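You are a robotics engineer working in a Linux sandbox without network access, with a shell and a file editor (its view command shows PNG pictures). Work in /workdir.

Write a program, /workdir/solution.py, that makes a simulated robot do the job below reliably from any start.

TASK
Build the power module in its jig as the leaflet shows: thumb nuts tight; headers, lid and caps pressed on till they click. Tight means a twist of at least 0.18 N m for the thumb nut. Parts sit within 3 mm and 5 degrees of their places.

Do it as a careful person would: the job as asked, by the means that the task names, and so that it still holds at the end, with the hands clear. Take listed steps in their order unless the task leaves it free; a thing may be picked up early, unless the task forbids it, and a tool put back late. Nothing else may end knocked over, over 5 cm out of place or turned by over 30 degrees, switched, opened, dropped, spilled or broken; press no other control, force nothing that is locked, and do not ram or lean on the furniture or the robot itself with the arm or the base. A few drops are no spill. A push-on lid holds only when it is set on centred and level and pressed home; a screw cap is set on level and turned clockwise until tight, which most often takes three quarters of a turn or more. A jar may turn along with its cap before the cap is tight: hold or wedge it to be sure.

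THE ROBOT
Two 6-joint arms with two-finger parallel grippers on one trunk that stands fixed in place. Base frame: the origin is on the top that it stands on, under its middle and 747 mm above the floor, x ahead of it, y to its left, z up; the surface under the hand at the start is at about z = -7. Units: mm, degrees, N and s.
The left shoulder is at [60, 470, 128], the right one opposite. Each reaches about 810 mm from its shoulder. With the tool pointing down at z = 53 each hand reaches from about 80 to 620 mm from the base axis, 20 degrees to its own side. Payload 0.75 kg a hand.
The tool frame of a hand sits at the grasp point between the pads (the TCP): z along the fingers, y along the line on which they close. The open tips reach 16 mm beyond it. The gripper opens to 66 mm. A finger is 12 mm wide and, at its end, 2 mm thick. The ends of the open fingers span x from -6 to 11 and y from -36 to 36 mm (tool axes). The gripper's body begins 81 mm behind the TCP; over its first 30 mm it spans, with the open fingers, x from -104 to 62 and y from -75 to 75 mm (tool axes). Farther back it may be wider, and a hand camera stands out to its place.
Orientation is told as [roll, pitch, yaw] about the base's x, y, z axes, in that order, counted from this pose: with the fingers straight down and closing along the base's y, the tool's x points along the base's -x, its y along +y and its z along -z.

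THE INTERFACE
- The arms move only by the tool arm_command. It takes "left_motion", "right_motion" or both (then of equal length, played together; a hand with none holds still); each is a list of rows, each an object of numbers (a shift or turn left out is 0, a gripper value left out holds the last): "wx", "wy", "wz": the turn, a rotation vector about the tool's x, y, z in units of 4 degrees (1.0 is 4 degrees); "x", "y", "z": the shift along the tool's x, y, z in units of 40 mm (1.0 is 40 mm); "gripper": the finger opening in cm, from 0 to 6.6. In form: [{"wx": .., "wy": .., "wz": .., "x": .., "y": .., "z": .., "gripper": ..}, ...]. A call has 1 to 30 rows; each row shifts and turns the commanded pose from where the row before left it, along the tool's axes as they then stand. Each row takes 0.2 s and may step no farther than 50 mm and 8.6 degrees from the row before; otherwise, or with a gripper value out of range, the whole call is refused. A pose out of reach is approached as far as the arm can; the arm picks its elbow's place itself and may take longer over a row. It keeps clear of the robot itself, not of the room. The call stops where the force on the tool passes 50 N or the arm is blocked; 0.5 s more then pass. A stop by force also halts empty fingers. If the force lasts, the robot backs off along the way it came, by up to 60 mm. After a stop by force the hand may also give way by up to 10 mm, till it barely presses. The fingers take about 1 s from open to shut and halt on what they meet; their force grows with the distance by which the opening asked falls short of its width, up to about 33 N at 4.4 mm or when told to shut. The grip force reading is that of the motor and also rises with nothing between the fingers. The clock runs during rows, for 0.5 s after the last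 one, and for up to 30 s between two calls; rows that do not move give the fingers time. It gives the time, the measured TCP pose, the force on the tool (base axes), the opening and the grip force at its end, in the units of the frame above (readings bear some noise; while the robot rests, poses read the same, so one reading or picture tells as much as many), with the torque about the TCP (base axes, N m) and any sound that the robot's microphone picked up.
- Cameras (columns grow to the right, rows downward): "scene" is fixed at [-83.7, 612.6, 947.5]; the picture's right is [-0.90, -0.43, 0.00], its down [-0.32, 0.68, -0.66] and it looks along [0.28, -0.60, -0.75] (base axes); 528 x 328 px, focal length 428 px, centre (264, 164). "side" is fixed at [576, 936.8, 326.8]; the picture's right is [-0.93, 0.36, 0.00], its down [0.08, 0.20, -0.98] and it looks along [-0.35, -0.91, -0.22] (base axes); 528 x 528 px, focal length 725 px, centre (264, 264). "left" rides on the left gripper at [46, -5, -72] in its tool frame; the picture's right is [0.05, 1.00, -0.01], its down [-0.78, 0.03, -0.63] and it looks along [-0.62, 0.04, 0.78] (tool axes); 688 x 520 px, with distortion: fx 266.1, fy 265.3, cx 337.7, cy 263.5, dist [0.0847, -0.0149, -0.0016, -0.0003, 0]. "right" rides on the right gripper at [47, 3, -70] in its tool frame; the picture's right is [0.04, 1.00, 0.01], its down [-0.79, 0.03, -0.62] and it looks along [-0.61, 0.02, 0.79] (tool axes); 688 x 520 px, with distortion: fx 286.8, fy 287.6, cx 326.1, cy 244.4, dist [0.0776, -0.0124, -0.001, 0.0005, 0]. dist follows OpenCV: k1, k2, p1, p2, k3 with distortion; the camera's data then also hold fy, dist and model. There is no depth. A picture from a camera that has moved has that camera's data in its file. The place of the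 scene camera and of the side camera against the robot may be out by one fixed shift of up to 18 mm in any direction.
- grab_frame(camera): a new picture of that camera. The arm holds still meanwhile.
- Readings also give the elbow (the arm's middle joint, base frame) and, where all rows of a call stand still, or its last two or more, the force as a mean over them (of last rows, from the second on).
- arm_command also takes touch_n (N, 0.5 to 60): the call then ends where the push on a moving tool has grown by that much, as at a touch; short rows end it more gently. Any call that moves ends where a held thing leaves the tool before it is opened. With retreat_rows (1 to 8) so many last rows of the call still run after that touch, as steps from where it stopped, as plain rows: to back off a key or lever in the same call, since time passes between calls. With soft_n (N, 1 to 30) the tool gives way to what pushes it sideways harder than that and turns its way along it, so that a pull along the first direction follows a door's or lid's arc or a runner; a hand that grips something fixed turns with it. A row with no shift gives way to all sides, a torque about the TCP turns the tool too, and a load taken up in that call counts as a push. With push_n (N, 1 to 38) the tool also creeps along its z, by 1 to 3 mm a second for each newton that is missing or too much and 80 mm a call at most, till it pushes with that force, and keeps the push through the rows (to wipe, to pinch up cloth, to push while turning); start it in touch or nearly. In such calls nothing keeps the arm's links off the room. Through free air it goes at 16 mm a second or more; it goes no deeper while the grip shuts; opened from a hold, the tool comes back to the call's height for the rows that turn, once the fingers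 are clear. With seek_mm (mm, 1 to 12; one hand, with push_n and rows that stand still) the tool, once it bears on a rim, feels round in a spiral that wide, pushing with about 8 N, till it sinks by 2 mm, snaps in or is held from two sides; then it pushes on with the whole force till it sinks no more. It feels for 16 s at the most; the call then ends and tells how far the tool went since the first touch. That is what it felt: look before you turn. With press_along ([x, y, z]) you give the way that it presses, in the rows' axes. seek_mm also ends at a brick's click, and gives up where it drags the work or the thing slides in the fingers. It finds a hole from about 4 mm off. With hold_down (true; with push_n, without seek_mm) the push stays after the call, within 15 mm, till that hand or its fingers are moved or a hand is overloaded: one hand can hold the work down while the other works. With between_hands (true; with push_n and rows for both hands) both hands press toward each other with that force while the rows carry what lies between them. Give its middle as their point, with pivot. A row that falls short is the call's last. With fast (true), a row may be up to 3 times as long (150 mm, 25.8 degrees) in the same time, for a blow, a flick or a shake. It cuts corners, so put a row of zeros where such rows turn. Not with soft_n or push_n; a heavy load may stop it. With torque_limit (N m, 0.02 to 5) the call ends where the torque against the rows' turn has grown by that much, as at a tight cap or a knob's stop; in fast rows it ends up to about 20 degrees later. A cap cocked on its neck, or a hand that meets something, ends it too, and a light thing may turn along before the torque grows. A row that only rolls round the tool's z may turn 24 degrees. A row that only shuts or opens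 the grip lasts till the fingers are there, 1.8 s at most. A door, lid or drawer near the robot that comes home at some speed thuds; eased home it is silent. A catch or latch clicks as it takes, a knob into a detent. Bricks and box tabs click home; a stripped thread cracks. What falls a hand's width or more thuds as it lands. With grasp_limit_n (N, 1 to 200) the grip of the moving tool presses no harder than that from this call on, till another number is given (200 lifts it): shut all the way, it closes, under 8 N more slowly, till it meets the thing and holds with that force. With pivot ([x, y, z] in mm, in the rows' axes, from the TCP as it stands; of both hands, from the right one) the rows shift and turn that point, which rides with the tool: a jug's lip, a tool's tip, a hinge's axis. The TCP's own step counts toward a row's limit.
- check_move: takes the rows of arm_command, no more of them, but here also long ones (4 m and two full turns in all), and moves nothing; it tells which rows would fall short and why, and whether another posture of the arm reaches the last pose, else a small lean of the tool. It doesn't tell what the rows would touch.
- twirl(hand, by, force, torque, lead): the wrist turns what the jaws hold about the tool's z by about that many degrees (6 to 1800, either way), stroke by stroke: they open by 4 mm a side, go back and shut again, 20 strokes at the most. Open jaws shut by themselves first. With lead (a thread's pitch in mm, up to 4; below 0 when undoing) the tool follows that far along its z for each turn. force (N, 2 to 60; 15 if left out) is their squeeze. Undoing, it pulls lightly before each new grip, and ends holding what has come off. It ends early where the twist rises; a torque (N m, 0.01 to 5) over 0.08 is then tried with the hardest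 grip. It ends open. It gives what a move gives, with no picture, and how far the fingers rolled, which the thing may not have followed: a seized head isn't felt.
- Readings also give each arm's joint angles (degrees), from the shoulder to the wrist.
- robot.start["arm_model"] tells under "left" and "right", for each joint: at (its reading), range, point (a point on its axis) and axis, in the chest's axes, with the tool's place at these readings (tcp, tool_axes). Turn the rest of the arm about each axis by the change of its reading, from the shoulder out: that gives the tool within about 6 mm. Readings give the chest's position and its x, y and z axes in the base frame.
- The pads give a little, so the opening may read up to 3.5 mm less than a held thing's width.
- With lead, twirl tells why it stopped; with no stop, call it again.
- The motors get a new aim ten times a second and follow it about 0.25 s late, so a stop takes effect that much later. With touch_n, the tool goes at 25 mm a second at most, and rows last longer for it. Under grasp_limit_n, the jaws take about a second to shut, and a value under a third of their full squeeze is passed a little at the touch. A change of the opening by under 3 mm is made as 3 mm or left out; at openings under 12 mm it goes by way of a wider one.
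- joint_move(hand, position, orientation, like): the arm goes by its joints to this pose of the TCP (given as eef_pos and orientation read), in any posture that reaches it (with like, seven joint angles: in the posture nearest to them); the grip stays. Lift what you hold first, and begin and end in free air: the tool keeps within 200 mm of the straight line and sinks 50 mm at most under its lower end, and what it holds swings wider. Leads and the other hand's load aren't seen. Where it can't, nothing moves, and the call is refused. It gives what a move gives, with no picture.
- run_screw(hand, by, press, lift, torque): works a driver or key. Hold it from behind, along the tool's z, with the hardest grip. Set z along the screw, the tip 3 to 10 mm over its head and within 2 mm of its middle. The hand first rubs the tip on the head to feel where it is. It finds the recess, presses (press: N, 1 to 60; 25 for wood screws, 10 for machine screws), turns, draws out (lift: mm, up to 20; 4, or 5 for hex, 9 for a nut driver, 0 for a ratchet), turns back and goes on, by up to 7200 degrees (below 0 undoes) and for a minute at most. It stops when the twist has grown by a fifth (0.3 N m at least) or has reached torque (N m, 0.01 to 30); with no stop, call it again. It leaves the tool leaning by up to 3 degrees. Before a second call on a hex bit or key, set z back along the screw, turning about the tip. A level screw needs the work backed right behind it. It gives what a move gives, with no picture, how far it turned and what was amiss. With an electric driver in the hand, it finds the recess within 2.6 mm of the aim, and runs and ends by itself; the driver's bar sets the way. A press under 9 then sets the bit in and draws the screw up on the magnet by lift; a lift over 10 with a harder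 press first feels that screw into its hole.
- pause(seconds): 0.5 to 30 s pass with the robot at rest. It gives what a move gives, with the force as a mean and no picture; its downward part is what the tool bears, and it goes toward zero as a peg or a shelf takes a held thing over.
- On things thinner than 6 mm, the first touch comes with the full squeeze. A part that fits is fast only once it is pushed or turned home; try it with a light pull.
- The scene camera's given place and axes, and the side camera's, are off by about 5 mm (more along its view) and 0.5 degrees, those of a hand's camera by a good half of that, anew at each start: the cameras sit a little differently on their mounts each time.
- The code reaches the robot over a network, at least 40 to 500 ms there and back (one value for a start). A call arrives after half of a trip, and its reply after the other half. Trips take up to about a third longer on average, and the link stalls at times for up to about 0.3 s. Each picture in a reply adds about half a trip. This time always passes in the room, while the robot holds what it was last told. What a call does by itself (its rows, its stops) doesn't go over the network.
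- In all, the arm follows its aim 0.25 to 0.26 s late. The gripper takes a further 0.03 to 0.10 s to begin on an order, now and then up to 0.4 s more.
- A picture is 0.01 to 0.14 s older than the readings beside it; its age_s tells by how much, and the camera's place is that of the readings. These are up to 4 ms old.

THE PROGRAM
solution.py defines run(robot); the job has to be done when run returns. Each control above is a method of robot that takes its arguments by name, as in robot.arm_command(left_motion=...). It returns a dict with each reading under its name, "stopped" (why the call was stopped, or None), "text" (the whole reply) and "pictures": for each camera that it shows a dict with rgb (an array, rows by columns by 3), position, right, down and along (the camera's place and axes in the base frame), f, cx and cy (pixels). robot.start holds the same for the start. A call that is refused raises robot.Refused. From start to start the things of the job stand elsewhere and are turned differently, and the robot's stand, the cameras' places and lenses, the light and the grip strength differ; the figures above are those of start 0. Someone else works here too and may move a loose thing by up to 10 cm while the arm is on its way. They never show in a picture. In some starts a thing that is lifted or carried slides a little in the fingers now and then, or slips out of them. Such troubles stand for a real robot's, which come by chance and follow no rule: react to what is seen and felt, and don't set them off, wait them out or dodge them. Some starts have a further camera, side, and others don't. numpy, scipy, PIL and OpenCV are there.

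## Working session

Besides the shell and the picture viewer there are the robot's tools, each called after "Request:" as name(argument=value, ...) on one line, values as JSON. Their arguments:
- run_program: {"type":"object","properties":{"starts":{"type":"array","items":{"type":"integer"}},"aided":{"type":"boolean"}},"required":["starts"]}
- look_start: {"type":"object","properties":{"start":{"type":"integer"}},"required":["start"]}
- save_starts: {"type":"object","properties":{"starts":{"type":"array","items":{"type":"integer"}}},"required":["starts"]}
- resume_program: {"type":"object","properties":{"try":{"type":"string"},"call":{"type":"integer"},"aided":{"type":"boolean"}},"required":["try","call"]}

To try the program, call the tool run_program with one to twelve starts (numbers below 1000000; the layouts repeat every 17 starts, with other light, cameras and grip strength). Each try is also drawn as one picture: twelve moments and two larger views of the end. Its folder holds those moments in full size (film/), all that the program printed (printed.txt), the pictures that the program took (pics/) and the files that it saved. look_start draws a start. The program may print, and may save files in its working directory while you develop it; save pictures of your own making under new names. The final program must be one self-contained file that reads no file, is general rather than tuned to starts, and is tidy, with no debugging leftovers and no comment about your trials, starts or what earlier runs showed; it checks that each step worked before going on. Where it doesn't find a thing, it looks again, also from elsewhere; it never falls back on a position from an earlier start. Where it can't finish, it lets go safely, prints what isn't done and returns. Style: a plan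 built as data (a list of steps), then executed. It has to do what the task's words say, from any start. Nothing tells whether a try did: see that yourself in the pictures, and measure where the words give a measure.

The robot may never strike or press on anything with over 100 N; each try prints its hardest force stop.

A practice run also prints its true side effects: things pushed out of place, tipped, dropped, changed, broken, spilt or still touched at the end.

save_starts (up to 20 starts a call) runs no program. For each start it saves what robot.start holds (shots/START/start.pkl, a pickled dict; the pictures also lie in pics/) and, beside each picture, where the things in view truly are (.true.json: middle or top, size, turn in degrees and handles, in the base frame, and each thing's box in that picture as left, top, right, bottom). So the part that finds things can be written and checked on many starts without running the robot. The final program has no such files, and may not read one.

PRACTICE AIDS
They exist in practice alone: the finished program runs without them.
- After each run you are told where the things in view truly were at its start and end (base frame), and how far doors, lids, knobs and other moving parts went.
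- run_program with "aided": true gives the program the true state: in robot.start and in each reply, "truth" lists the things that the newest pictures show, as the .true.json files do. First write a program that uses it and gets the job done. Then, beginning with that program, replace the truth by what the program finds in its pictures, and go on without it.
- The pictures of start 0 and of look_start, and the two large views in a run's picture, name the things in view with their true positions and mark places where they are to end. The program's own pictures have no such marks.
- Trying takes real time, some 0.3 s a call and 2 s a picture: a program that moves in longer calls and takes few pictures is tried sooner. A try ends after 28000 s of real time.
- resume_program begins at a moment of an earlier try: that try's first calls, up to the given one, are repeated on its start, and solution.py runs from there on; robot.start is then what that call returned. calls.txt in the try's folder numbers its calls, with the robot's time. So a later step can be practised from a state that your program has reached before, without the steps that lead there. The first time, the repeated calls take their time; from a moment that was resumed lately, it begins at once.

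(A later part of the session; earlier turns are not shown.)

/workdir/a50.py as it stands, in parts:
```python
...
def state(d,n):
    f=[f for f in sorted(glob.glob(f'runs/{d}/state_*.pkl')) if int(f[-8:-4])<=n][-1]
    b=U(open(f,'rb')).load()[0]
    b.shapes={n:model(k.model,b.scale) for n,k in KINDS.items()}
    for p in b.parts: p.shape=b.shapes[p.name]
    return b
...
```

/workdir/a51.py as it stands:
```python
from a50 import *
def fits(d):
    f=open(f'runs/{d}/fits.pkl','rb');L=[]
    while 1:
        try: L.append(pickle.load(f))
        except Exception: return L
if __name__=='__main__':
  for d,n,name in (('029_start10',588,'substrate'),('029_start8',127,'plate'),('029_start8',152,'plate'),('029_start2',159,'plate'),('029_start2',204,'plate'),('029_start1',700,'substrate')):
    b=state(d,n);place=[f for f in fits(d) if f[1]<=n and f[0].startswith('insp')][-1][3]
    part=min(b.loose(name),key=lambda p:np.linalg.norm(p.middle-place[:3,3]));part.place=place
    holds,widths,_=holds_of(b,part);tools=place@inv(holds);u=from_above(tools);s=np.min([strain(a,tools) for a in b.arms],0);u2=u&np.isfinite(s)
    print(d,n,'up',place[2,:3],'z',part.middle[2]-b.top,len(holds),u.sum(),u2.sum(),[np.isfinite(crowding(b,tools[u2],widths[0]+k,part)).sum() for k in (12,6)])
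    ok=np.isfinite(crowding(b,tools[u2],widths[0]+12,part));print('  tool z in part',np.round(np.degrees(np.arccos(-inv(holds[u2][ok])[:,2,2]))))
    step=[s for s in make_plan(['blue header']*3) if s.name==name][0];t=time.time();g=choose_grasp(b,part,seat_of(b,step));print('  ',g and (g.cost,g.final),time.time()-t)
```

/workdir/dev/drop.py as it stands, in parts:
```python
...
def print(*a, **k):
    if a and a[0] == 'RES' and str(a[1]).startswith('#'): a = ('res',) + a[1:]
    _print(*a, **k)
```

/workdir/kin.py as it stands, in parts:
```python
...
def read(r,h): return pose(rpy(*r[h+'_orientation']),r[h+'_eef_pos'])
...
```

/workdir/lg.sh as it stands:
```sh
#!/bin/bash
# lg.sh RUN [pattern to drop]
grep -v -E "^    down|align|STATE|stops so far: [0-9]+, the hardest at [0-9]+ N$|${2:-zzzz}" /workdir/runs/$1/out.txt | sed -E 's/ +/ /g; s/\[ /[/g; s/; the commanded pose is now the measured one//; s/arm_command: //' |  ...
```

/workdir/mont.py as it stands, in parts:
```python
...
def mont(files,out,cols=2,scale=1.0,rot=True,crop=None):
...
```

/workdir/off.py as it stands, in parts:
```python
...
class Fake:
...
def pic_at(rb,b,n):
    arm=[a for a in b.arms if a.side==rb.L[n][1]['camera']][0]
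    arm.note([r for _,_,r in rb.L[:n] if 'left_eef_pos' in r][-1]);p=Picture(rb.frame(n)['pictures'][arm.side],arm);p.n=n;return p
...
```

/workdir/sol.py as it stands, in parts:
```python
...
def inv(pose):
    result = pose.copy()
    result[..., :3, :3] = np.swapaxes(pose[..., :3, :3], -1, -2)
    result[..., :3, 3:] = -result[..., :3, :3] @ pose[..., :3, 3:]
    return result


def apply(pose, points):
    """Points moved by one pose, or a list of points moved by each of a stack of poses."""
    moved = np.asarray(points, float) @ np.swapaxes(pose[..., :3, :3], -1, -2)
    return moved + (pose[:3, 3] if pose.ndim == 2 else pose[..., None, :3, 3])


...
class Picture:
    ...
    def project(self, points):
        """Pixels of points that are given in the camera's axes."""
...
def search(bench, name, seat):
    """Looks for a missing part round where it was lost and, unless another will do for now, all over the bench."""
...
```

Request:
run_program(starts=[72,73,74,75,76,77,79,81,83,85,98,84])

```text
start 72: the program ran to its end; ended at 1399 s after 976 calls; force stops 0; side effects: none; picture: runs/032_start72/film.png
truly, at the start (base frame, mm): copper base plate middle [102.0, 271.0, 15.0], turned -87.0 degrees; module housing middle [229.0, 348.0, 19.0], turned -170.0 degrees; chip substrate middle [339.0, -22.0, 16.0], turned 151.0 degrees; chip substrate middle [517.0, -250.0, 16.0], turned 173.0 degrees; chip substrate middle [346.0, -332.0, 22.0], turned 9.0 degrees; thumb nut middle [85.0, -280.0, 12.0], turned 73.0 degrees; thumb nut middle [313.0, -432.0, 12.0], turned -101.0 degrees; blue signal header middle [120.0, -63.0, 3.0], turned -102.0 degrees; yellow signal header middle [196.0, -177.0, 8.0], turned -148.0 degrees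; module lid middle [287.0, 81.0, 11.0], turned -154.0 degrees; terminal cap middle [465.0, -267.0, 6.0], turned 157.0 degrees; terminal cap middle [326.0, -142.0, 12.0], turned -61.0 degrees; terminal cap middle [468.0, -209.0, 6.0], turned 134.0 degrees; leaflet middle [482.0, 98.0, 132.0], turned -79.0 degrees
truly, at the end (base frame, mm): copper base plate middle [208.0, 16.0, 24.0], turned -77.0 degrees; module housing middle [207.0, 16.0, 34.0], turned -77.0 degrees; chip substrate middle [206.0, 48.0, 44.0], turned -77.0 degrees; chip substrate middle [221.0, -14.0, 44.0], turned -77.0 degrees; chip substrate middle [213.0, 17.0, 44.0], turned -77.0 degrees; thumb nut middle [192.0, 82.0, 48.0], turned -84.0 degrees; thumb nut middle [223.0, -50.0, 48.0], turned -113.0 degrees; blue signal header middle [181.0, 43.0, 46.0], turned 102.0 degrees; green signal header middle [189.0, 11.0, 46.0], turned 103.0 degrees; yellow signal header middle [196.0, -20.0, 46.0], turned 104.0 degrees; module lid middle [213.0, 17.0, 42.0], turned -77.0 degrees; terminal cap middle [228.0, -12.0, 58.0], turned -96.0 degrees; terminal cap middle [213.0, 50.0, 58.0], turned 6.0 degrees; terminal cap middle [220.0, 19.0, 58.0], turned -177.0 degrees; leaflet middle [482.0, 98.0, 132.0], turned -79.0 degrees
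RES narrow #72 34.6 -2.5 24.6
RES bgy missing [] scale 0.944
RES narrow #459 38.0 4.4 8.7
RES done #976 1398.8 cpu 83

start 73: the program ran to its end; ended at 1656 s after 989 calls; force stops 0; side effects: none; picture: runs/032_start73/film.png
truly, at the start (base frame, mm): copper base plate middle [153.0, 259.0, 14.0], turned -79.0 degrees; module housing middle [266.0, 357.0, 12.0], turned 10.0 degrees; chip substrate middle [446.0, -242.0, 22.0], turned -97.0 degrees; chip substrate middle [213.0, -151.0, 16.0], turned -168.0 degrees; chip substrate middle [456.0, -385.0, 16.0], turned 132.0 degrees; thumb nut middle [311.0, -292.0, 17.0], turned 18.0 degrees; thumb nut middle [357.0, -449.0, 11.0], turned 97.0 degrees; blue signal header middle [182.0, -405.0, 2.0], turned 121.0 degrees; yellow signal header middle [500.0, -218.0, 7.0], turned 67.0 degrees; green signal header middle [221.0, -90.0, 2.0], turned 21.0 degrees; module lid middle [269.0, 125.0, 5.0], turned -165.0 degrees; terminal cap middle [365.0, -8.0, 5.0], turned 79.0 degrees; terminal cap middle [433.0, 38.0, 5.0], turned 34.0 degrees; terminal cap middle [426.0, -11.0, 5.0], turned 50.0 degrees; leaflet middle [588.0, 68.0, 131.0], turned -79.0 degrees
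truly, at the end (base frame, mm): copper base plate middle [269.0, -14.0, 25.0], turned -75.0 degrees; module housing middle [269.0, -14.0, 34.0], turned -75.0 degrees; chip substrate middle [275.0, -12.0, 45.0], turned -75.0 degrees; chip substrate middle [267.0, 21.0, 45.0], turned -75.0 degrees; chip substrate middle [283.0, -46.0, 45.0], turned -75.0 degrees; thumb nut middle [251.0, 55.0, 50.0], turned 30.0 degrees; thumb nut middle [287.0, -82.0, 50.0], turned -139.0 degrees; blue signal header middle [241.0, 14.0, 47.0], turned 104.0 degrees; yellow signal header middle [249.0, -19.0, 47.0], turned -75.0 degrees; green signal header middle [258.0, -52.0, 47.0], turned 105.0 degrees; module lid middle [275.0, -13.0, 43.0], turned -75.0 degrees; terminal cap middle [274.0, 23.0, 59.0], turned 170.0 degrees; terminal cap middle [291.0, -44.0, 59.0], turned -27.0 degrees; terminal cap middle [283.0, -10.0, 59.0], turned 91.0 degrees
RES byg missing [] scale 0.986
RES #165 set in the nut the nut is not where it was
RES done #989 1655.6 cpu 84

start 74: the program ran to its end; ended at 1647 s after 1036 calls; force stops 0; side effects: none; picture: runs/032_start74/film.png
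truly, at the start (base frame, mm): copper base plate middle [235.0, 263.0, 9.0], turned -84.0 degrees; module housing middle [398.0, 97.0, 0.0], turned -133.0 degrees; chip substrate middle [273.0, -333.0, 16.0], turned 147.0 degrees; chip substrate middle [142.0, -331.0, 10.0], turned 158.0 degrees; chip substrate middle [561.0, -256.0, 10.0], turned -43.0 degrees; thumb nut middle [505.0, -250.0, 5.0], turned 12.0 degrees; thumb nut middle [373.0, -148.0, 11.0], turned 105.0 degrees; blue signal header middle [422.0, -432.0, -3.0], turned -96.0 degrees; green signal header middle [431.0, -389.0, -3.0], turned -18.0 degrees; yellow signal header middle [138.0, -150.0, -3.0], turned -61.0 degrees; module lid middle [316.0, 267.0, 7.0], turned 110.0 degrees; terminal cap middle [148.0, -45.0, 0.0], turned -67.0 degrees; terminal cap middle [394.0, -73.0, 0.0], turned -25.0 degrees; terminal cap middle [392.0, -255.0, 5.0], turned 12.0 degrees; leaflet middle [598.0, 23.0, 126.0], turned -84.0 degrees
truly, at the end (base frame, mm): copper base plate middle [277.0, 16.0, 18.0], turned 94.0 degrees; module housing middle [277.0, 16.0, 27.0], turned -86.0 degrees; chip substrate middle [281.0, 49.0, 37.0], turned -86.0 degrees; chip substrate middle [283.0, 16.0, 37.0], turned -86.0 degrees; chip substrate middle [286.0, -16.0, 37.0], turned -86.0 degrees; thumb nut middle [282.0, -51.0, 42.0], turned 145.0 degrees; thumb nut middle [272.0, 83.0, 42.0], turned 169.0 degrees; blue signal header middle [256.0, 47.0, 40.0], turned -88.0 degrees; green signal header middle [258.0, 15.0, 40.0], turned -85.0 degrees; yellow signal header middle [261.0, -18.0, 40.0], turned 95.0 degrees; module lid middle [283.0, 16.0, 35.0], turned -86.0 degrees; terminal cap middle [290.0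, 16.0, 51.0], turned -11.0 degrees; terminal cap middle [289.0, 49.0, 51.0], turned 67.0 degrees; terminal cap middle [293.0, -16.0, 51.0], turned 49.0 degrees
RES bgy missing [] scale 0.932
RES done #1036 1647.2 cpu 73

start 75: the program ran to its end; ended at 1798 s after 1047 calls; force stops 0; side effects: none; picture: runs/032_start75/film.png
truly, at the start (base frame, mm): copper base plate middle [209.0, 337.0, 11.0], turned -85.0 degrees; module housing middle [296.0, 280.0, 14.0], turned -79.0 degrees; chip substrate middle [362.0, 110.0, 12.0], turned -98.0 degrees; chip substrate middle [278.0, -189.0, 18.0], turned 52.0 degrees; chip substrate middle [265.0, -253.0, 18.0], turned 174.0 degrees; thumb nut middle [446.0, -130.0, 13.0], turned -76.0 degrees; thumb nut middle [390.0, -17.0, 7.0], turned 94.0 degrees; blue signal header middle [203.0, 31.0, -1.0], turned 118.0 degrees; green signal header middle [285.0, -87.0, -1.0], turned 149.0 degrees; yellow signal header middle [336.0, -370.0, -1.0], turned 142.0 degrees; module lid middle [363.0, 424.0, 8.0], turned -156.0 degrees; terminal cap middle [573.0, -105.0, 2.0], turned 162.0 degrees; terminal cap middle [217.0, -35.0, 2.0], turned -64.0 degrees; terminal cap middle [415.0, -229.0, 7.0], turned -178.0 degrees; leaflet middle [585.0, 136.0, 128.0], turned -84.0 degrees
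truly, at the end (base frame, mm): copper base plate middle [282.0, 67.0, 20.0], turned -83.0 degrees; module housing middle [282.0, 68.0, 30.0], turned -83.0 degrees; chip substrate middle [284.0, 100.0, 40.0], turned -84.0 degrees; chip substrate middle [288.0, 68.0, 40.0], turned -83.0 degrees; chip substrate middle [292.0, 36.0, 40.0], turned -84.0 degrees; thumb nut middle [290.0, 0.0, 44.0], turned 109.0 degrees; thumb nut middle [274.0, 135.0, 44.0], turned -16.0 degrees; blue signal header middle [259.0, 98.0, 42.0], turned 96.0 degrees; green signal header middle [263.0, 65.0, 42.0], turned -83.0 degrees; yellow signal header middle [266.0, 33.0, 42.0], turned -83.0 degrees; module lid middle [288.0, 68.0, 38.0], turned -83.0 degrees; terminal cap middle [299.0, 37.0, 54.0], turned -148.0 degrees; terminal cap middle [292.0, 101.0, 54.0], turned 133.0 degrees; terminal cap middle [295.0, 69.0, 54.0], turned -2.0 degrees; leaflet middle [585.0, 136.0, 128.0], turned -84.0 degrees
RES bgy missing [] scale 0.943
RES #474 set in the substrate the substrate is not where it was
RES #488 set in the substrate the substrate is not where it was
RES #997 set in the cap the cap is not where it was
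RES done #1047 1798.2 cpu 117

start 76: the program ran to its end; ended at 1983 s after 1173 calls; force stops 1, the hardest at 50 N; side effects: none; picture: runs/032_start76/film.png
truly, at the start (base frame, mm): copper base plate middle [287.0, 339.0, 15.0], turned -96.0 degrees; module housing middle [448.0, 405.0, 15.0], turned -53.0 degrees; chip substrate middle [367.0, -36.0, 17.0], turned 70.0 degrees; chip substrate middle [292.0, -307.0, 23.0], turned -90.0 degrees; chip substrate middle [536.0, -197.0, 17.0], turned 9.0 degrees; thumb nut middle [384.0, -226.0, 18.0], turned 46.0 degrees; thumb nut middle [374.0, 68.0, 12.0], turned 98.0 degrees; blue signal header middle [210.0, -395.0, 3.0], turned 169.0 degrees; green signal header middle [255.0, -382.0, 3.0], turned -138.0 degrees; yellow signal header middle [145.0, -227.0, 3.0], turned 119.0 degrees; module lid middle [258.0, 183.0, 14.0], turned 82.0 degrees; terminal cap middle [370.0, 15.0, 6.0], turned 51.0 degrees; terminal cap middle [437.0, -41.0, 6.0], turned 153.0 degrees; terminal cap middle [167.0, 30.0, 6.0], turned -145.0 degrees; leaflet middle [594.0, 76.0, 131.0], turned -95.0 degrees
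truly, at the end (base frame, mm): copper base plate middle [289.0, 62.0, 25.0], turned 83.0 degrees; module housing middle [289.0, 62.0, 36.0], turned -97.0 degrees; chip substrate middle [299.0, 94.0, 45.0], turned -97.0 degrees; chip substrate middle [292.0, 28.0, 45.0], turned -97.0 degrees; chip substrate middle [295.0, 61.0, 45.0], turned -97.0 degrees; thumb nut middle [280.0, -8.0, 52.0], turned -31.0 degrees; thumb nut middle [298.0, 132.0, 50.0], turned 8.0 degrees; blue signal header middle [274.0, 98.0, 48.0], turned 83.0 degrees; green signal header middle [269.0, 64.0, 49.0], turned -97.0 degrees; yellow signal header middle [145.0, -227.0, 3.0], turned 119.0 degrees; module lid middle [258.0, 183.0, 14.0], turned 82.0 degrees; terminal cap middle [370.0, 15.0, 6.0], turned 51.0 degrees; terminal cap middle [437.0, -41.0, 6.0], turned 153.0 degrees; terminal cap middle [167.0, 30.0, 6.0], turned -145.0 degrees; leaflet middle [594.0, 76.0, 131.0], turned -95.0 degrees
RES bgy missing [] scale 0.981
RES #481 tighten the nut the nut is not yet tight on the housing
RES #517 tighten the nut the nut is not yet tight on the housing
RES #562 tighten the nut the nut is not yet tight on the housing
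RES #596 tighten the nut the nut is not yet tight on the housing
RES no click #819 blue header 0.6
RES no click #892 green header 0.9
RES #892 press home the green header the green header has not clicked home
RES no click #917 green header 1.0
RES #917 press home the green header the green header has not clicked home
RES #937 press home the green header the left arm stopped: stopped (left hand): the force on the tool passed its limit at 50 N 
RES no click #961 green header 1.0
RES #961 press home the green header the green header has not clicked home
RES no click #987 green header 1.0
RES #987 press home the green header the green header has not clicked home
RES no click #1013 green header 1.1
RES #1013 press home the green header the green header has not clicked home
RES no click #1044 green header 1.0
RES #1044 press home the green header the green header has not clicked home
RES no click #1069 green header 1.0
RES #1069 press home the green header the green header has not clicked home
RES no click #1095 green header 1.0
RES #1095 press home the green header the green header has not clicked home
RES no click #1121 green header 1.0
RES #1121 press home the green header the green header has not clicked home
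RES no click #1147 green header 1.1
RES #1147 press home the green header the green header has not clicked home
RES no click #1173 green header 1.0
RES #1173 press home the green header the green header has not clicked home
RES gave up at 12 "press home the green header" went wrong time and again

start 77: the program ran to its end; ended at 1537 s after 1090 calls; force stops 0; side effects: none; picture: runs/032_start77/film.png
truly, at the start (base frame, mm): copper base plate middle [191.0, 296.0, 7.0], turned -69.0 degrees; module housing middle [416.0, -7.0, -1.0], turned -107.0 degrees; chip substrate middle [329.0, -297.0, 15.0], turned -171.0 degrees; chip substrate middle [260.0, -196.0, 15.0], turned -36.0 degrees; chip substrate middle [325.0, -232.0, 15.0], turned 62.0 degrees; thumb nut middle [407.0, 121.0, 4.0], turned 49.0 degrees; thumb nut middle [248.0, -332.0, 10.0], turned 72.0 degrees; blue signal header middle [477.0, -108.0, -5.0], turned -3.0 degrees; green signal header middle [519.0, -179.0, -5.0], turned 163.0 degrees; yellow signal header middle [136.0, -244.0, -5.0], turned -32.0 degrees; module lid middle [116.0, 88.0, -1.0], turned 153.0 degrees; terminal cap middle [190.0, -195.0, -2.0], turned -76.0 degrees; terminal cap middle [411.0, -284.0, 4.0], turned -22.0 degrees; terminal cap middle [445.0, -320.0, 4.0], turned -21.0 degrees
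truly, at the end (base frame, mm): copper base plate middle [274.0, 24.0, 17.0], turned -83.0 degrees; module housing middle [274.0, 25.0, 27.0], turned -83.0 degrees; chip substrate middle [285.0, -8.0, 37.0], turned -83.0 degrees; chip substrate middle [277.0, 58.0, 37.0], turned -83.0 degrees; chip substrate middle [281.0, 26.0, 37.0], turned -83.0 degrees; thumb nut middle [266.0, 92.0, 41.0], turned 45.0 degrees; thumb nut middle [282.0, -44.0, 41.0], turned 94.0 degrees; blue signal header middle [251.0, 55.0, 39.0], turned 97.0 degrees; green signal header middle [255.0, 22.0, 39.0], turned 97.0 degrees; yellow signal header middle [259.0, -10.0, 39.0], turned 97.0 degrees; module lid middle [280.0, 25.0, 35.0], turned -83.0 degrees; terminal cap middle [284.0, 59.0, 51.0], turned -156.0 degrees; terminal cap middle [288.0, 27.0, 51.0], turned -8.0 degrees; terminal cap middle [292.0, -7.0, 51.0], turned -114.0 degrees
RES bgy missing [] scale 0.954
RES #320 set in the nut the right arm stopped: stopped in row 6 (right hand): the held thing left the tool; the co
RES narrow #479 38.0 4.3 8.4
RES #646 set in the green header the green header is not where it was
RES narrow #858 38.0 8.2 27.3
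RES done #1090 1537.5 cpu 109

start 79: the program ran to its end; ended at 1390 s after 1005 calls; force stops 0; side effects: none; picture: runs/032_start79/film.png
truly, at the start (base frame, mm): copper base plate middle [84.0, 260.0, 10.0], turned -68.0 degrees; module housing middle [20.0, 188.0, 5.0], turned 129.0 degrees; chip substrate middle [328.0, -45.0, 12.0], turned 4.0 degrees; chip substrate middle [141.0, -131.0, 12.0], turned -119.0 degrees; chip substrate middle [389.0, -210.0, 18.0], turned -76.0 degrees; thumb nut middle [69.0, -183.0, 7.0], turned 17.0 degrees; thumb nut middle [308.0, 131.0, 7.0], turned 29.0 degrees; blue signal header middle [141.0, -262.0, -2.0], turned 44.0 degrees; yellow signal header middle [330.0, -343.0, 3.0], turned -133.0 degrees; green signal header middle [99.0, -268.0, -2.0], turned -5.0 degrees; module lid middle [324.0, 22.0, 2.0], turned 18.0 degrees; terminal cap middle [354.0, -94.0, 1.0], turned 21.0 degrees; terminal cap middle [311.0, -124.0, 1.0], turned 46.0 degrees; terminal cap middle [387.0, -49.0, 1.0], turned 13.0 degrees; leaflet middle [500.0, 50.0, 127.0], turned -79.0 degrees
truly, at the end (base frame, mm): copper base plate middle [183.0, 6.0, 20.0], turned -77.0 degrees; module housing middle [183.0, 5.0, 29.0], turned -77.0 degrees; chip substrate middle [182.0, 38.0, 39.0], turned -77.0 degrees; chip substrate middle [190.0, 7.0, 39.0], turned -77.0 degrees; chip substrate middle [197.0, -25.0, 39.0], turned -77.0 degrees; thumb nut middle [198.0, -61.0, 44.0], turned 37.0 degrees; thumb nut middle [168.0, 72.0, 44.0], turned -130.0 degrees; blue signal header middle [157.0, 33.0, 42.0], turned -77.0 degrees; yellow signal header middle [165.0, 1.0, 42.0], turned -77.0 degrees; green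 signal header middle [172.0, -31.0, 42.0], turned 103.0 degrees; module lid middle [189.0, 7.0, 38.0], turned -78.0 degrees; terminal cap middle [197.0, 8.0, 54.0], turned 3.0 degrees; terminal cap middle [189.0, 40.0, 54.0], turned 32.0 degrees; terminal cap middle [204.0, -24.0, 54.0], turned -58.0 degrees
RES byg missing [] scale 0.950
RES done #1005 1390.0 cpu 75

start 81: the program ran to its end; ended at 1498 s after 1049 calls; force stops 0; side effects: none; picture: runs/032_start81/film.png
truly, at the start (base frame, mm): copper base plate middle [247.0, 354.0, 11.0], turned -101.0 degrees; module housing middle [331.0, 165.0, 6.0], turned -102.0 degrees; chip substrate middle [198.0, -124.0, 19.0], turned -35.0 degrees; chip substrate middle [271.0, -313.0, 17.0], turned -70.0 degrees; chip substrate middle [54.0, -162.0, 13.0], turned 85.0 degrees; thumb nut middle [404.0, 19.0, 8.0], turned -108.0 degrees; thumb nut middle [217.0, -213.0, 14.0], turned -57.0 degrees; blue signal header middle [370.0, -287.0, 5.0], turned -47.0 degrees; green signal header middle [340.0, -166.0, 5.0], turned 73.0 degrees; yellow signal header middle [347.0, -92.0, 5.0], turned 152.0 degrees; module lid middle [402.0, 419.0, 7.0], turned 71.0 degrees; terminal cap middle [162.0, -159.0, 8.0], turned 176.0 degrees; terminal cap middle [440.0, -181.0, 2.0], turned -119.0 degrees; terminal cap middle [106.0, -110.0, 2.0], turned 5.0 degrees; leaflet middle [572.0, 56.0, 128.0], turned -90.0 degrees
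truly, at the end (base frame, mm): copper base plate middle [241.0, 80.0, 22.0], turned -93.0 degrees; module housing middle [241.0, 80.0, 32.0], turned -93.0 degrees; chip substrate middle [249.0, 113.0, 42.0], turned -92.0 degrees; chip substrate middle [246.0, 46.0, 42.0], turned -93.0 degrees; thumb nut middle [245.0, 152.0, 47.0], turned 79.0 degrees; thumb nut middle [237.0, 9.0, 47.0], turned 4.0 degrees; blue signal header middle [223.0, 115.0, 45.0], turned 87.0 degrees; green signal header middle [221.0, 81.0, 45.0], turned -93.0 degrees; yellow signal header middle [219.0, 46.0, 45.0], turned -94.0 degrees; module lid middle [247.0, 79.0, 40.0], turned -93.0 degrees; terminal cap middle [256.0, 79.0, 57.0], turned -93.0 degrees; terminal cap middle [254.0, 45.0, 57.0], turned -114.0 degrees; terminal cap middle [257.0, 113.0, 57.0], turned 21.0 degrees
RES bgy missing ['substrate'] scale 0.998
RES done #1049 1498.2 cpu 71

start 83: the program ran to its end; ended at 1469 s after 1024 calls; force stops 0; side effects: none; picture: runs/032_start83/film.png
truly, at the start (base frame, mm): copper base plate middle [176.0, 232.0, 15.0], turned -64.0 degrees; module housing middle [254.0, 337.0, 13.0], turned 5.0 degrees; chip substrate middle [397.0, -458.0, 18.0], turned -171.0 degrees; chip substrate middle [316.0, -303.0, 24.0], turned -141.0 degrees; chip substrate middle [395.0, -412.0, 21.0], turned -160.0 degrees; thumb nut middle [93.0, -135.0, 13.0], turned 155.0 degrees; thumb nut middle [399.0, -134.0, 13.0], turned -19.0 degrees; blue signal header middle [336.0, 15.0, 3.0], turned -68.0 degrees; green signal header middle [491.0, -341.0, 3.0], turned 13.0 degrees; yellow signal header middle [344.0, -141.0, 3.0], turned 159.0 degrees; module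 lid middle [271.0, 70.0, 12.0], turned 9.0 degrees; terminal cap middle [161.0, -181.0, 7.0], turned -67.0 degrees; terminal cap middle [377.0, -74.0, 7.0], turned -105.0 degrees; terminal cap middle [201.0, -171.0, 7.0], turned -16.0 degrees; leaflet middle [549.0, -23.0, 132.0], turned -88.0 degrees
truly, at the end (base frame, mm): copper base plate middle [254.0, -40.0, 26.0], turned -81.0 degrees; module housing middle [254.0, -40.0, 36.0], turned -81.0 degrees; chip substrate middle [265.0, -73.0, 46.0], turned -82.0 degrees; chip substrate middle [255.0, -5.0, 46.0], turned -81.0 degrees; chip substrate middle [260.0, -38.0, 46.0], turned -81.0 degrees; thumb nut middle [243.0, 31.0, 51.0], turned 51.0 degrees; thumb nut middle [264.0, -110.0, 51.0], turned -71.0 degrees; blue signal header middle [229.0, -9.0, 49.0], turned -81.0 degrees; green signal header middle [234.0, -43.0, 49.0], turned -81.0 degrees; yellow signal header middle [239.0, -76.0, 49.0], turned 99.0 degrees; module lid middle [260.0, -39.0, 44.0], turned -83.0 degrees; terminal cap middle [273.0, -71.0, 61.0], turned -48.0 degrees; terminal cap middle [263.0, -4.0, 61.0], turned -94.0 degrees; terminal cap middle [268.0, -37.0, 61.0], turned 7.0 degrees
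RES bgy missing [] scale 0.989
RES #160 set in the housing the housing does not sit right
RES narrow #827 1.5 -1.2 15.8
RES done #1024 1469.3 cpu 74

start 85: the program ran to its end; ended at 1594 s after 1084 calls; force stops 0; side effects: none; picture: runs/032_start85/film.png
truly, at the start (base frame, mm): copper base plate middle [313.0, 196.0, 8.0], turned -92.0 degrees; module housing middle [199.0, 226.0, 7.0], turned 133.0 degrees; chip substrate middle [437.0, -349.0, 10.0], turned 180.0 degrees; chip substrate middle [300.0, -266.0, 16.0], turned -151.0 degrees; chip substrate middle [195.0, -455.0, 13.0], turned -128.0 degrees; thumb nut middle [427.0, -470.0, 5.0], turned -18.0 degrees; thumb nut middle [386.0, -217.0, 5.0], turned -141.0 degrees; blue signal header middle [40.0, -145.0, -4.0], turned 38.0 degrees; green signal header middle [306.0, -328.0, 2.0], turned 152.0 degrees; yellow signal header middle [0.0, -193.0, -4.0], turned 30.0 degrees; module lid middle [448.0, 82.0, 4.0], turned -96.0 degrees; terminal cap middle [59.0, -305.0, -1.0], turned -160.0 degrees; terminal cap middle [163.0, -97.0, -1.0], turned -75.0 degrees; terminal cap middle [75.0, -53.0, -1.0], turned -23.0 degrees; leaflet middle [573.0, -106.0, 125.0], turned -102.0 degrees
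truly, at the end (base frame, mm): copper base plate middle [254.0, -71.0, 18.0], turned -104.0 degrees; module housing middle [254.0, -71.0, 28.0], turned -104.0 degrees; chip substrate middle [260.0, -73.0, 38.0], turned -104.0 degrees; chip substrate middle [269.0, -41.0, 38.0], turned -104.0 degrees; chip substrate middle [252.0, -104.0, 38.0], turned -104.0 degrees; thumb nut middle [237.0, -137.0, 42.0], turned -122.0 degrees; thumb nut middle [271.0, -5.0, 42.0], turned -121.0 degrees; blue signal header middle [243.0, -34.0, 40.0], turned -104.0 degrees; green signal header middle [235.0, -66.0, 40.0], turned -105.0 degrees; yellow signal header middle [227.0, -98.0, 40.0], turned -104.0 degrees; module lid middle [260.0, -72.0, 36.0], turned -104.0 degrees; terminal cap middle [260.0, -106.0, 52.0], turned -99.0 degrees; terminal cap middle [276.0, -43.0, 52.0], turned -103.0 degrees; terminal cap middle [268.0, -75.0, 52.0], turned -143.0 degrees
RES bgy missing [] scale 0.954
RES #111 set in the plate the left arm stopped: stopped in row 5 (left hand): the held thing left the tool; the comm
RES narrow #536 34.8 3.5 8.0
RES done #1084 1594.3 cpu 104

start 98: the program ran to its end; ended at 1887 s after 1053 calls; force stops 0; side effects: none; picture: runs/032_start98/film.png
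truly, at the start (base frame, mm): copper base plate middle [247.0, 354.0, 11.0], turned -101.0 degrees; module housing middle [332.0, 164.0, 6.0], turned -102.0 degrees; chip substrate middle [198.0, -124.0, 19.0], turned -35.0 degrees; chip substrate middle [271.0, -313.0, 17.0], turned -70.0 degrees; chip substrate middle [54.0, -162.0, 13.0], turned 85.0 degrees; thumb nut middle [404.0, 19.0, 8.0], turned -108.0 degrees; thumb nut middle [217.0, -213.0, 14.0], turned -57.0 degrees; blue signal header middle [370.0, -287.0, 5.0], turned -47.0 degrees; green signal header middle [340.0, -166.0, 5.0], turned 73.0 degrees; yellow signal header middle [347.0, -92.0, 5.0], turned 152.0 degrees; module lid middle [402.0, 419.0, 7.0], turned 71.0 degrees; terminal cap middle [162.0, -159.0, 8.0], turned 176.0 degrees; terminal cap middle [440.0, -181.0, 2.0], turned -119.0 degrees; terminal cap middle [106.0, -110.0, 2.0], turned 5.0 degrees; leaflet middle [572.0, 56.0, 128.0], turned -90.0 degrees
truly, at the end (base frame, mm): copper base plate middle [241.0, 80.0, 22.0], turned -93.0 degrees; module housing middle [241.0, 80.0, 32.0], turned -93.0 degrees; chip substrate middle [249.0, 113.0, 42.0], turned -93.0 degrees; chip substrate middle [246.0, 45.0, 42.0], turned -93.0 degrees; chip substrate middle [248.0, 79.0, 42.0], turned -93.0 degrees; thumb nut middle [245.0, 152.0, 47.0], turned 83.0 degrees; thumb nut middle [237.0, 9.0, 47.0], turned -2.0 degrees; blue signal header middle [223.0, 115.0, 45.0], turned 87.0 degrees; green signal header middle [221.0, 81.0, 45.0], turned 89.0 degrees; yellow signal header middle [219.0, 46.0, 45.0], turned 87.0 degrees; module lid middle [247.0, 79.0, 40.0], turned -93.0 degrees; terminal cap middle [256.0, 79.0,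 57.0], turned -83.0 degrees; terminal cap middle [254.0, 45.0, 57.0], turned -36.0 degrees; terminal cap middle [257.0, 113.0, 57.0], turned -44.0 degrees
RES bgy missing [] scale 0.996
RES done #1053 1887.1 cpu 68

start 84: the program ran to its end; ended at 1698 s after 1017 calls; force stops 0; side effects: none; picture: runs/032_start84/film.png
truly, at the start (base frame, mm): copper base plate middle [211.0, 394.0, 7.0], turned -74.0 degrees; module housing middle [469.0, 453.0, 2.0], turned 64.0 degrees; chip substrate middle [403.0, 71.0, 8.0], turned -45.0 degrees; chip substrate middle [550.0, -283.0, 8.0], turned -173.0 degrees; chip substrate middle [119.0, -129.0, 8.0], turned 173.0 degrees; thumb nut middle [322.0, -183.0, 9.0], turned -166.0 degrees; thumb nut middle [205.0, -304.0, 3.0], turned -79.0 degrees; blue signal header middle [372.0, -62.0, 0.0], turned 179.0 degrees; green signal header middle [539.0, -116.0, -5.0], turned 79.0 degrees; yellow signal header middle [364.0, 130.0, -5.0], turned 20.0 degrees; module lid middle [56.0, 153.0, -2.0], turned 69.0 degrees; terminal cap middle [165.0, 23.0, -2.0], turned 90.0 degrees; terminal cap middle [352.0, -122.0, 3.0], turned 135.0 degrees; terminal cap middle [285.0, -27.0, -2.0], turned 99.0 degrees; leaflet middle [599.0, 138.0, 124.0], turned -83.0 degrees
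truly, at the end (base frame, mm): copper base plate middle [283.0, 108.0, 16.0], turned 97.0 degrees; module housing middle [283.0, 107.0, 25.0], turned -84.0 degrees; chip substrate middle [286.0, 139.0, 35.0], turned -84.0 degrees; chip substrate middle [294.0, 75.0, 35.0], turned -84.0 degrees; chip substrate middle [290.0, 107.0, 35.0], turned -84.0 degrees; thumb nut middle [276.0, 174.0, 40.0], turned 12.0 degrees; thumb nut middle [291.0, 41.0, 40.0], turned 54.0 degrees; blue signal header middle [261.0, 137.0, 37.0], turned 96.0 degrees; green signal header middle [265.0, 105.0, 37.0], turned 97.0 degrees; yellow signal header middle [268.0, 73.0, 37.0], turned -83.0 degrees; module lid middle [289.0, 108.0, 33.0], turned -81.0 degrees; terminal cap middle [297.0, 108.0, 49.0], turned -119.0 degrees; terminal cap middle [301.0, 76.0, 49.0], turned -115.0 degrees; terminal cap middle [293.0, 140.0, 49.0], turned -141.0 degrees; leaflet middle [599.0, 138.0, 124.0], turned -83.0 degrees
RES bgy missing [] scale 0.930
RES done #1017 1697.8 cpu 61
```

```bash
cd /workdir && ./lg.sh 032_start76 'press|inspect|last look|spot|grasp' | awk '/== 0/{f=1} /== 6/{f=0} f' | cut -c1-130 | head -90
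```

```text
== 0 set in the plate (0, 0, 0)
 gripped #102 52.5 of 52.8 32.5 [-0.15 1.55 1.37 -0.3 -0.39 0.4 ]
 in hand #105 0.93 80 [-0.43 0.13 -0.2 ] [-0.27 0.68 0.22]
 at #112 [0.67 -0.26 18.64 0.01 -0.17 0.12] [0.8, -0.3, -0.3] 0.4
 at #113 [0.4 -0.41 13.04 0.01 -0.17 0.13] [0.3, -0.9, 0.7] -0.2
 at #114 [0.49 -0.31 8.15 0.02 -0.16 0.14] [0.1, -0.6, 0.8] -0.1
 at #115 [0.69 -0.19 3.25 0.02 -0.16 0.15] [1.7, -0.9, 1.1] 0.0
 at #116 [1.06 0.17 0.04 0.12 -0.26 0.16] [0.2, -1.3, 2.2] 1.6
 seat plate #123 0.94 258 [-0.19 -0.04 0.01 -0.29 -0.03 0.07]
== 1 set in the housing (0, 0, 4)
 gripped #135 52.4 of 53.0 22.1 [-0.11 1.01 1.67 -0.16 0.14 -0.49]
 in hand #138 0.93 221 [0.02 0.05 -0.44] [-0.04 0.04 0.28]
 at #145 [-0.32 -0.1 13.91 0.19 -0.18 0.25] [0.8, -1.3, 3.0] -0.4
 at #146 [0.13 0.35 8.91 0.19 -0.18 0.26] [0.7, -0.4, 2.9] -0.4
 at #147 [-0.1 -0.19 4.51 0.19 -0.18 0.27] [1.2, -1.0, 3.4] 0.2
 at #148 [0.35 0.5 1.41 0.3 -0.27 0.28] [0.7, -0.5, 6.6] 2.1
 at #149 [0.35 0.5 1.41 0.3 -0.27 0.28] [1.7, -2.2, 12.1] 5.0
 seat housing #156 0.97 585 [0.5 0.39 1.06 0.01 -0.85 0.2 ]
== 2 set in the nut (-72, 0, 10)
 gripped #176 24.7 of 25.9 32.3 [-3.79 -1.72 2.23 0.47 -0.51 -0. ]
 in hand #179 0.65 84 [-0.38 0.4 -0.38] [-0.09 0.34 0.11]
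 at #184 [0.47 0.68 9.4 0.13 0.06 -0.04] [1.5, 2.0, 2.5] 1.5
 at #185 [-0.25 0.09 5.71 0.05 0.12 -0.22] [1.0, 0.3, 3.7] 2.8
 seat nut #193 0.7 273 [-0.04 -0.08 5.7 0.01 -0.41 0. ]
== 3 tighten the nut (-72, 0, 10)
 snug #280 0.14 beyond free 463
 twists #306 [0.11 0.1 0.18 0.16 0.16 0.14 0.14 0.19 0.1 0.14 0.18 0.21 0.18 0.2 0.2 0.18 0.27 0.24 0.23 0.32 0.22] 0.1
 twists #328 [0.12 0.15 0.13 0.16 0.16 0.17 0.26 0.2 0.22 0.17 0.23 0.28 0.29 0.23 0.26 0.2 0.28] 0.1
 tight after 9 [0.24 0.28]
 seat nut #336 0.68 251 [0.14 0.15 -0.06 0.18 -0.68 -0. ]
== 4 set in the nut (72, 0, 10)
 gripped #350 24.8 of 25.9 33.0 [-0.73 1.82 0.75 -0.17 -0.03 0.28]
 doubt in hand 0.58 (np.float64(0.6086934021707717), np.float64(1.4634608799309832))
 in hand #354 0.6 170 [0.57 0.39 -0.82] [-0.13 1.44 0.24]
 at #364 [-0.26 -0.21 10.35 0.17 0.21 0.06] [0.2, 1.3, 5.2] 2.8
 doubt in hand 0.58 (np.float64(0.0010753552896858778), np.float64(0.0001433966342958366))
 in hand #367 0.64 170 [0.18 0.01 -0.54] [0.1 -0.87 -0.18]
 at #373 [0.42 0.29 11.11 -0.13 0.13 -0.26] [-0.8, 0.4, 4.0] 2.6
 at #374 [-0.6 0.2 7.24 -0.01 0.34 -0.08] [-1.0, -0.1, 6.1] 3.7
 at #375 [-0.68 0.33 7.23 0.1 0.59 -0.08] [-1.9, -4.2, 10.0] 6.8
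 seat nut #383 0.55 254 [0.37 -0.04 5.25 0.47 -1.16 -0. ]
== 5 tighten the nut (72, 0, 10)
 snug #431 0.18 beyond free -72
 twists #457 [0.23 0.17 0.23 0.27 0.2 0.18 0.23 0.14 0.17 0.12 0.11 0.08 0.07 0.07 0.14 0.06 0.18 0.21 0.18 0.29 0.26] 0.09
 twists #473 [0.23 0.14 0.15 0.14 0.2 0.17 0.22 0.22 0.31 0.28 0.29] 0.09
 tight after 6 [0.26 0.28]
 seat nut #481 0.65 253 [-0.06 -0.11 2.11 -0.09 0.28 0. ]
tighten the nut: the nut is not yet tight on the housing
RES #481 tighten the nut the nut is not yet tight on the housing
 snug #495 0.26 beyond free -202
 twists #509 [0.22 0.22 0.28 0.23 0.3 0.22 0.25 0.25 0.3 ] 0.09
 tight after 1 [0.28]
 seat nut #517 0.63 254 [-0.01 -0.29 2.09 -0.83 0.36 -0. ]
tighten the nut: the nut is not yet tight on the housing
RES #517 tighten the nut the nut is not yet tight on the housing
 snug #532 0.15 beyond free -196
 twists #554 [0.2 0.24 0.29 0.2 0.26 0.13 0.19 0.19 0.21 0.13 0.17 0.2 0.2 0.2 0.24 0.29 0.34] 0.11
 tight after 1 [0.29]
 seat nut #562 0.62 257 [0.23 0.07 1.87 0.12 -0.63 0. ]
tighten the nut: the nut is not yet tight on the housing
RES #562 tighten the nut the nut is not yet tight on the housing
 snug #575 0.12 beyond free -116
 twists #588 [0.25 0.23 0.21 0.25 0.36 0.31 0.26 0.35] 0.1
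 tight after 1 [0.31]
 seat nut #596 0.63 254 [0.35 0.18 1.99 0.56 -0.9 -0. ]
tighten the nut: the nut is not yet tight on the housing
RES #596 tighten the nut the nut is not yet tight on the housing
 snug #611 0.18 beyond free -70
 twists #635 [0.19 0.18 0.2 0.17 0.22 0.16 0.16 0.18 0.22 0.2 0.18 0.22 0.26 0.26 0.21 0.25 0.3 0.28 0.38] 0.1
 tight after 1 [0.28]
 seat nut #643 0.64 253 [0.13 0.11 1.79 0.42 -0.65 -0. ]
```

```bash
cd /workdir && cat > a61.py <<'E'
import re,glob,numpy as np
np.set_printoptions(precision=2,suppress=True,linewidth=200)
for name in ('plate','housing','substrate'):
    R=[]
    for d in sorted(glob.glob('runs/0[23]?_start*')):
        try: L=open(d+'/out.txt').read().split('\n')
        except Exception: continue
        last=None
        for l in L:
            if l.startswith('    at #'): last=np.array(re.search(r'\[([^\]]*)\]',l)[1].split(),float)
            if l.startswith('  seat '+name) and last is not None:
                v=np.array(re.search(r'\[([^\]]*)\]',l)[1].split(),float);R.append((d[5:],last[2],*v));last=None
    A=np.array([r[1:] for r in R]);print(name,len(A));q=[1,10,50,90,97,100]
    for k,t in ((0,'stall'),(3,'z'),(4,'roll'),(5,'pitch')): print('  ',t,np.percentile(A[:,k] if k<4 else abs(A[:,k]),q))
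    for r in R:
        if (r[3]>.7 or abs(r[5])>.6) if name!='substrate' else r[3]>1.4: print('   ',r[0],np.array(r[1:]))
R=[]
for d in sorted(glob.glob('runs/0[23]?_start*')):
    try: t=open(d+'/out.txt').read()
    except Exception: continue
    for m in re.finditer(r'tight after[^\n]*\n(?:    [^\n]*\n)*  seat nut[^\[]*\[([^\]]*)\]',t): R.append((float(m[1].split()[2]),d[5:]))
print(len(R),np.percentile([r[0] for r in R],[0,10,50,90]),sorted(R)[-12:])
E
python3 a61.py; python3 - <<'E'
from a51 import *
d='032_start76';rb=Fake('runs/'+d);b=state(d,200);ims=[]
J=b.fixtures['jig'].place
for n in [k for k in rb.png if 149<k<=156 or 350<k<=368 or 475<k<=481]:
    p=pic_at(rb,b,n);c=p.project(apply(inv(p.camera)@J,np.array([68,0,32.])))
    ims.append(cv2.resize(cv2.getRectSubPix(np.ascontiguousarray(p.rgb[...,::-1]),(130,130),tuple(map(float,c))),(260,260),interpolation=2)[::-1,::-1].copy())
mont(ims[:2]+ims[-2:],'v/m.png',4,1,False)
E
```

```text
plate 90
   stall [-0.78 -0.49  0.15  1.07  1.44  8.21]
   z [-0.57 -0.24 -0.04  0.12  0.19  0.29]
   roll [0.02 0.04 0.15 0.35 0.53 0.7 ]
   pitch [0.   0.01 0.05 0.14 0.16 0.2 ]
    027_start59 [ 8.21 -0.04 -0.3  -0.11  0.7   0.13 -0.12]
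    032_start98 [ 0.48 -0.22  0.43 -0.15 -0.66 -0.15 -0.08]
housing 90
   stall [-0.2   0.01  0.45  1.32  1.53  1.56]
   z [-0.23 -0.13 -0.01  1.08  1.15  2.08]
   roll [0.   0.01 0.06 0.18 0.28 4.73]
   pitch [0.01 0.01 0.05 0.83 0.89 0.96]
    032_start83 [ 0.01  0.6   0.3   2.08  4.73 -0.08  0.08]
substrate 245
   stall [-0.39  0.1   0.53  1.2   1.87  5.7 ]
   z [ 0.23  0.39  0.6   1.48  1.68 16.53]
   roll [ 0.01  0.05  0.29  0.71  0.96 10.03]
   pitch [0.01 0.04 0.26 0.68 0.98 1.66]
176 [-0.72 -0.34 -0.08  0.92] [(1.04, '025_start41'), (1.04, '029_start4'), (1.04, '032_start85'), (1.15, '031_start65'), (1.19, '027_start53'), (1.19, '031_start56'), (1.79, '032_start76'), (1.87, '032_start76'), (1.99, '032_start76'), (2.09, '032_start76'), (2.11, '032_start76'), (2.71, '022_start20')]
```

View /workdir/v/m.png

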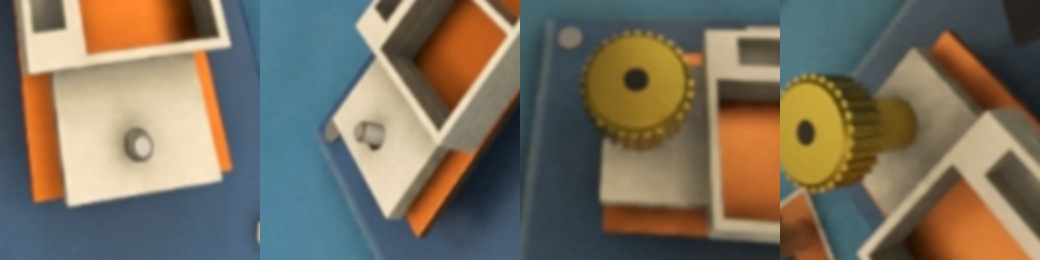

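```bash
cd /workdir && cat > a62.py <<'E'
import re,glob,numpy as np
np.set_printoptions(precision=2,suppress=True,linewidth=200)
V=lambda l:np.array(re.search(r'\[([^\]]*)\]',l)[1].split(),float)
G=[];B=[]
for d in sorted(glob.glob('runs/0[123]?_start*')):
    try: t=open(d+'/out.txt').read()
    except Exception: continue
    last=None
    nuts=[float(m[1].split()[2]) for m in re.finditer(r'tight after[^\n]*\n(?:    [^\n]*\n)*  seat nut[^\[]*\[([^\]]*)\]',t)][:2]
    for l in t.split('\n'):
        if l.startswith('    at #'): last=V(l)
        if l.startswith('  seat housing') and last is not None:
            v=V(l)
            if v[2]>.4 or abs(v[4])>.3: print(d[5:],'stall',last[:3],'seat',v,'nuts',nuts);B.append(last[2])
            else: G.append([last[2],*v,max(nuts+[0])])
            last=None
G=np.array(G);print(len(G),len(B));print(np.percentile(G,[0,10,50,90,100],axis=0))
E
python3 a62.py
```

```text
018_start0 stall [0.02 0.61 1.76] seat [ 0.38  0.56  2.58  5.21 -0.03  0.11] nuts []
019_start17 stall [ 0.34 -0.04  0.82] seat [ 0.33 -0.13  1.35 -0.74  0.7   0.03] nuts [1.1, 1.13]
022_start25 stall [0.79 0.51 1.35] seat [ 0.53  0.48  1.03 -0.13 -0.85  0.17] nuts []
022_start30 stall [ 0.71 -0.01  0.91] seat [ 0.35 -0.32  0.91 -0.29  0.8   0.24] nuts [0.72, 0.58]
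024_start28 stall [ 0.33 -0.44  1.52] seat [ 0.26 -0.43  1.13 -0.03  0.79  0.13] nuts [0.83, 0.36]
024_start51 stall [-0.04  0.02  0.52] seat [-0.04  0.24  1.13 -0.1  -0.86  0.35] nuts [0.75, 0.05]
025_start39 stall [ 0.48 -0.18  1.54] seat [ 0.37 -0.22  1.12  0.12  0.96  0.14] nuts [1.0, 0.42]
025_start41 stall [0.21 0.06 1.38] seat [ 0.08  0.    1.06 -0.01  0.77  0.35] nuts [1.04, 0.79]
027_start314159 stall [ 0.62 -0.05  1.2 ] seat [ 0.27 -0.13  0.99  0.1   0.88  0.19] nuts [0.92, 0.79]
027_start53 stall [0.42 0.2  1.56] seat [ 0.43  0.24  1.21 -0.01  0.79 -0.15] nuts [1.19, 0.96]
029_start4 stall [ 0.57 -0.15  0.94] seat [ 0.43 -0.31  1.08  0.05 -0.92 -0.23] nuts [0.73, 1.04]
030_start5 stall [ 0.44 -0.62  1.22] seat [ 0.36 -0.47  1.08  0.04  0.74  0.15] nuts [0.9]
030_start9 stall [ 0.17 -0.69  1.19] seat [ 0.27 -0.28  1.05  0.06  0.8   0.01] nuts [0.91, 0.36]
031_start56 stall [ 0.26 -0.37  1.28] seat [ 0.33 -0.1   1.19 -0.06  0.79  0.17] nuts [1.19, 0.75]
031_start65 stall [0.67 0.1  0.93] seat [ 0.47 -0.    0.91 -0.05  0.88 -0.16] nuts [1.15, 0.46]
031_start67 stall [0.54 0.46 1.23] seat [ 0.45  0.35  1.08  0.04  0.83 -0.12] nuts [0.95, 0.96]
031_start71 stall [-0.34 -0.17  1.55] seat [ 0.19  0.27  1.06 -0.13 -0.93  0.29] nuts [0.43, 0.49]
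032_start72 stall [ 0.45 -0.52  1.5 ] seat [0.33 0.02 1.1  0.07 0.69 0.17] nuts [0.95, 0.69]
032_start76 stall [0.35 0.5  1.41] seat [ 0.5   0.39  1.06  0.01 -0.85  0.2 ] nuts [-0.06, 2.11]
032_start83 stall [0.53 0.24 0.01] seat [ 0.6   0.3   2.08  4.73 -0.08  0.08] nuts [-0.05, 0.12]
032_start85 stall [0.63 0.2  1.21] seat [ 0.21  0.41  1.02 -0.33  0.83 -0.24] nuts [0.6, 1.04]
87 21
[[-0.34 -0.45 -0.43 -0.27 -0.3  -0.14 -0.25  0.  ]
 [-0.04 -0.27 -0.25 -0.15 -0.13 -0.08 -0.15  0.  ]
 [ 0.32  0.27  0.15 -0.02 -0.01 -0.01 -0.02  0.  ]
 [ 0.98  0.48  0.38  0.08  0.1   0.04  0.17  0.19]
 [ 2.22  0.56  0.58  0.22  0.25  0.1   0.31  2.71]]
```

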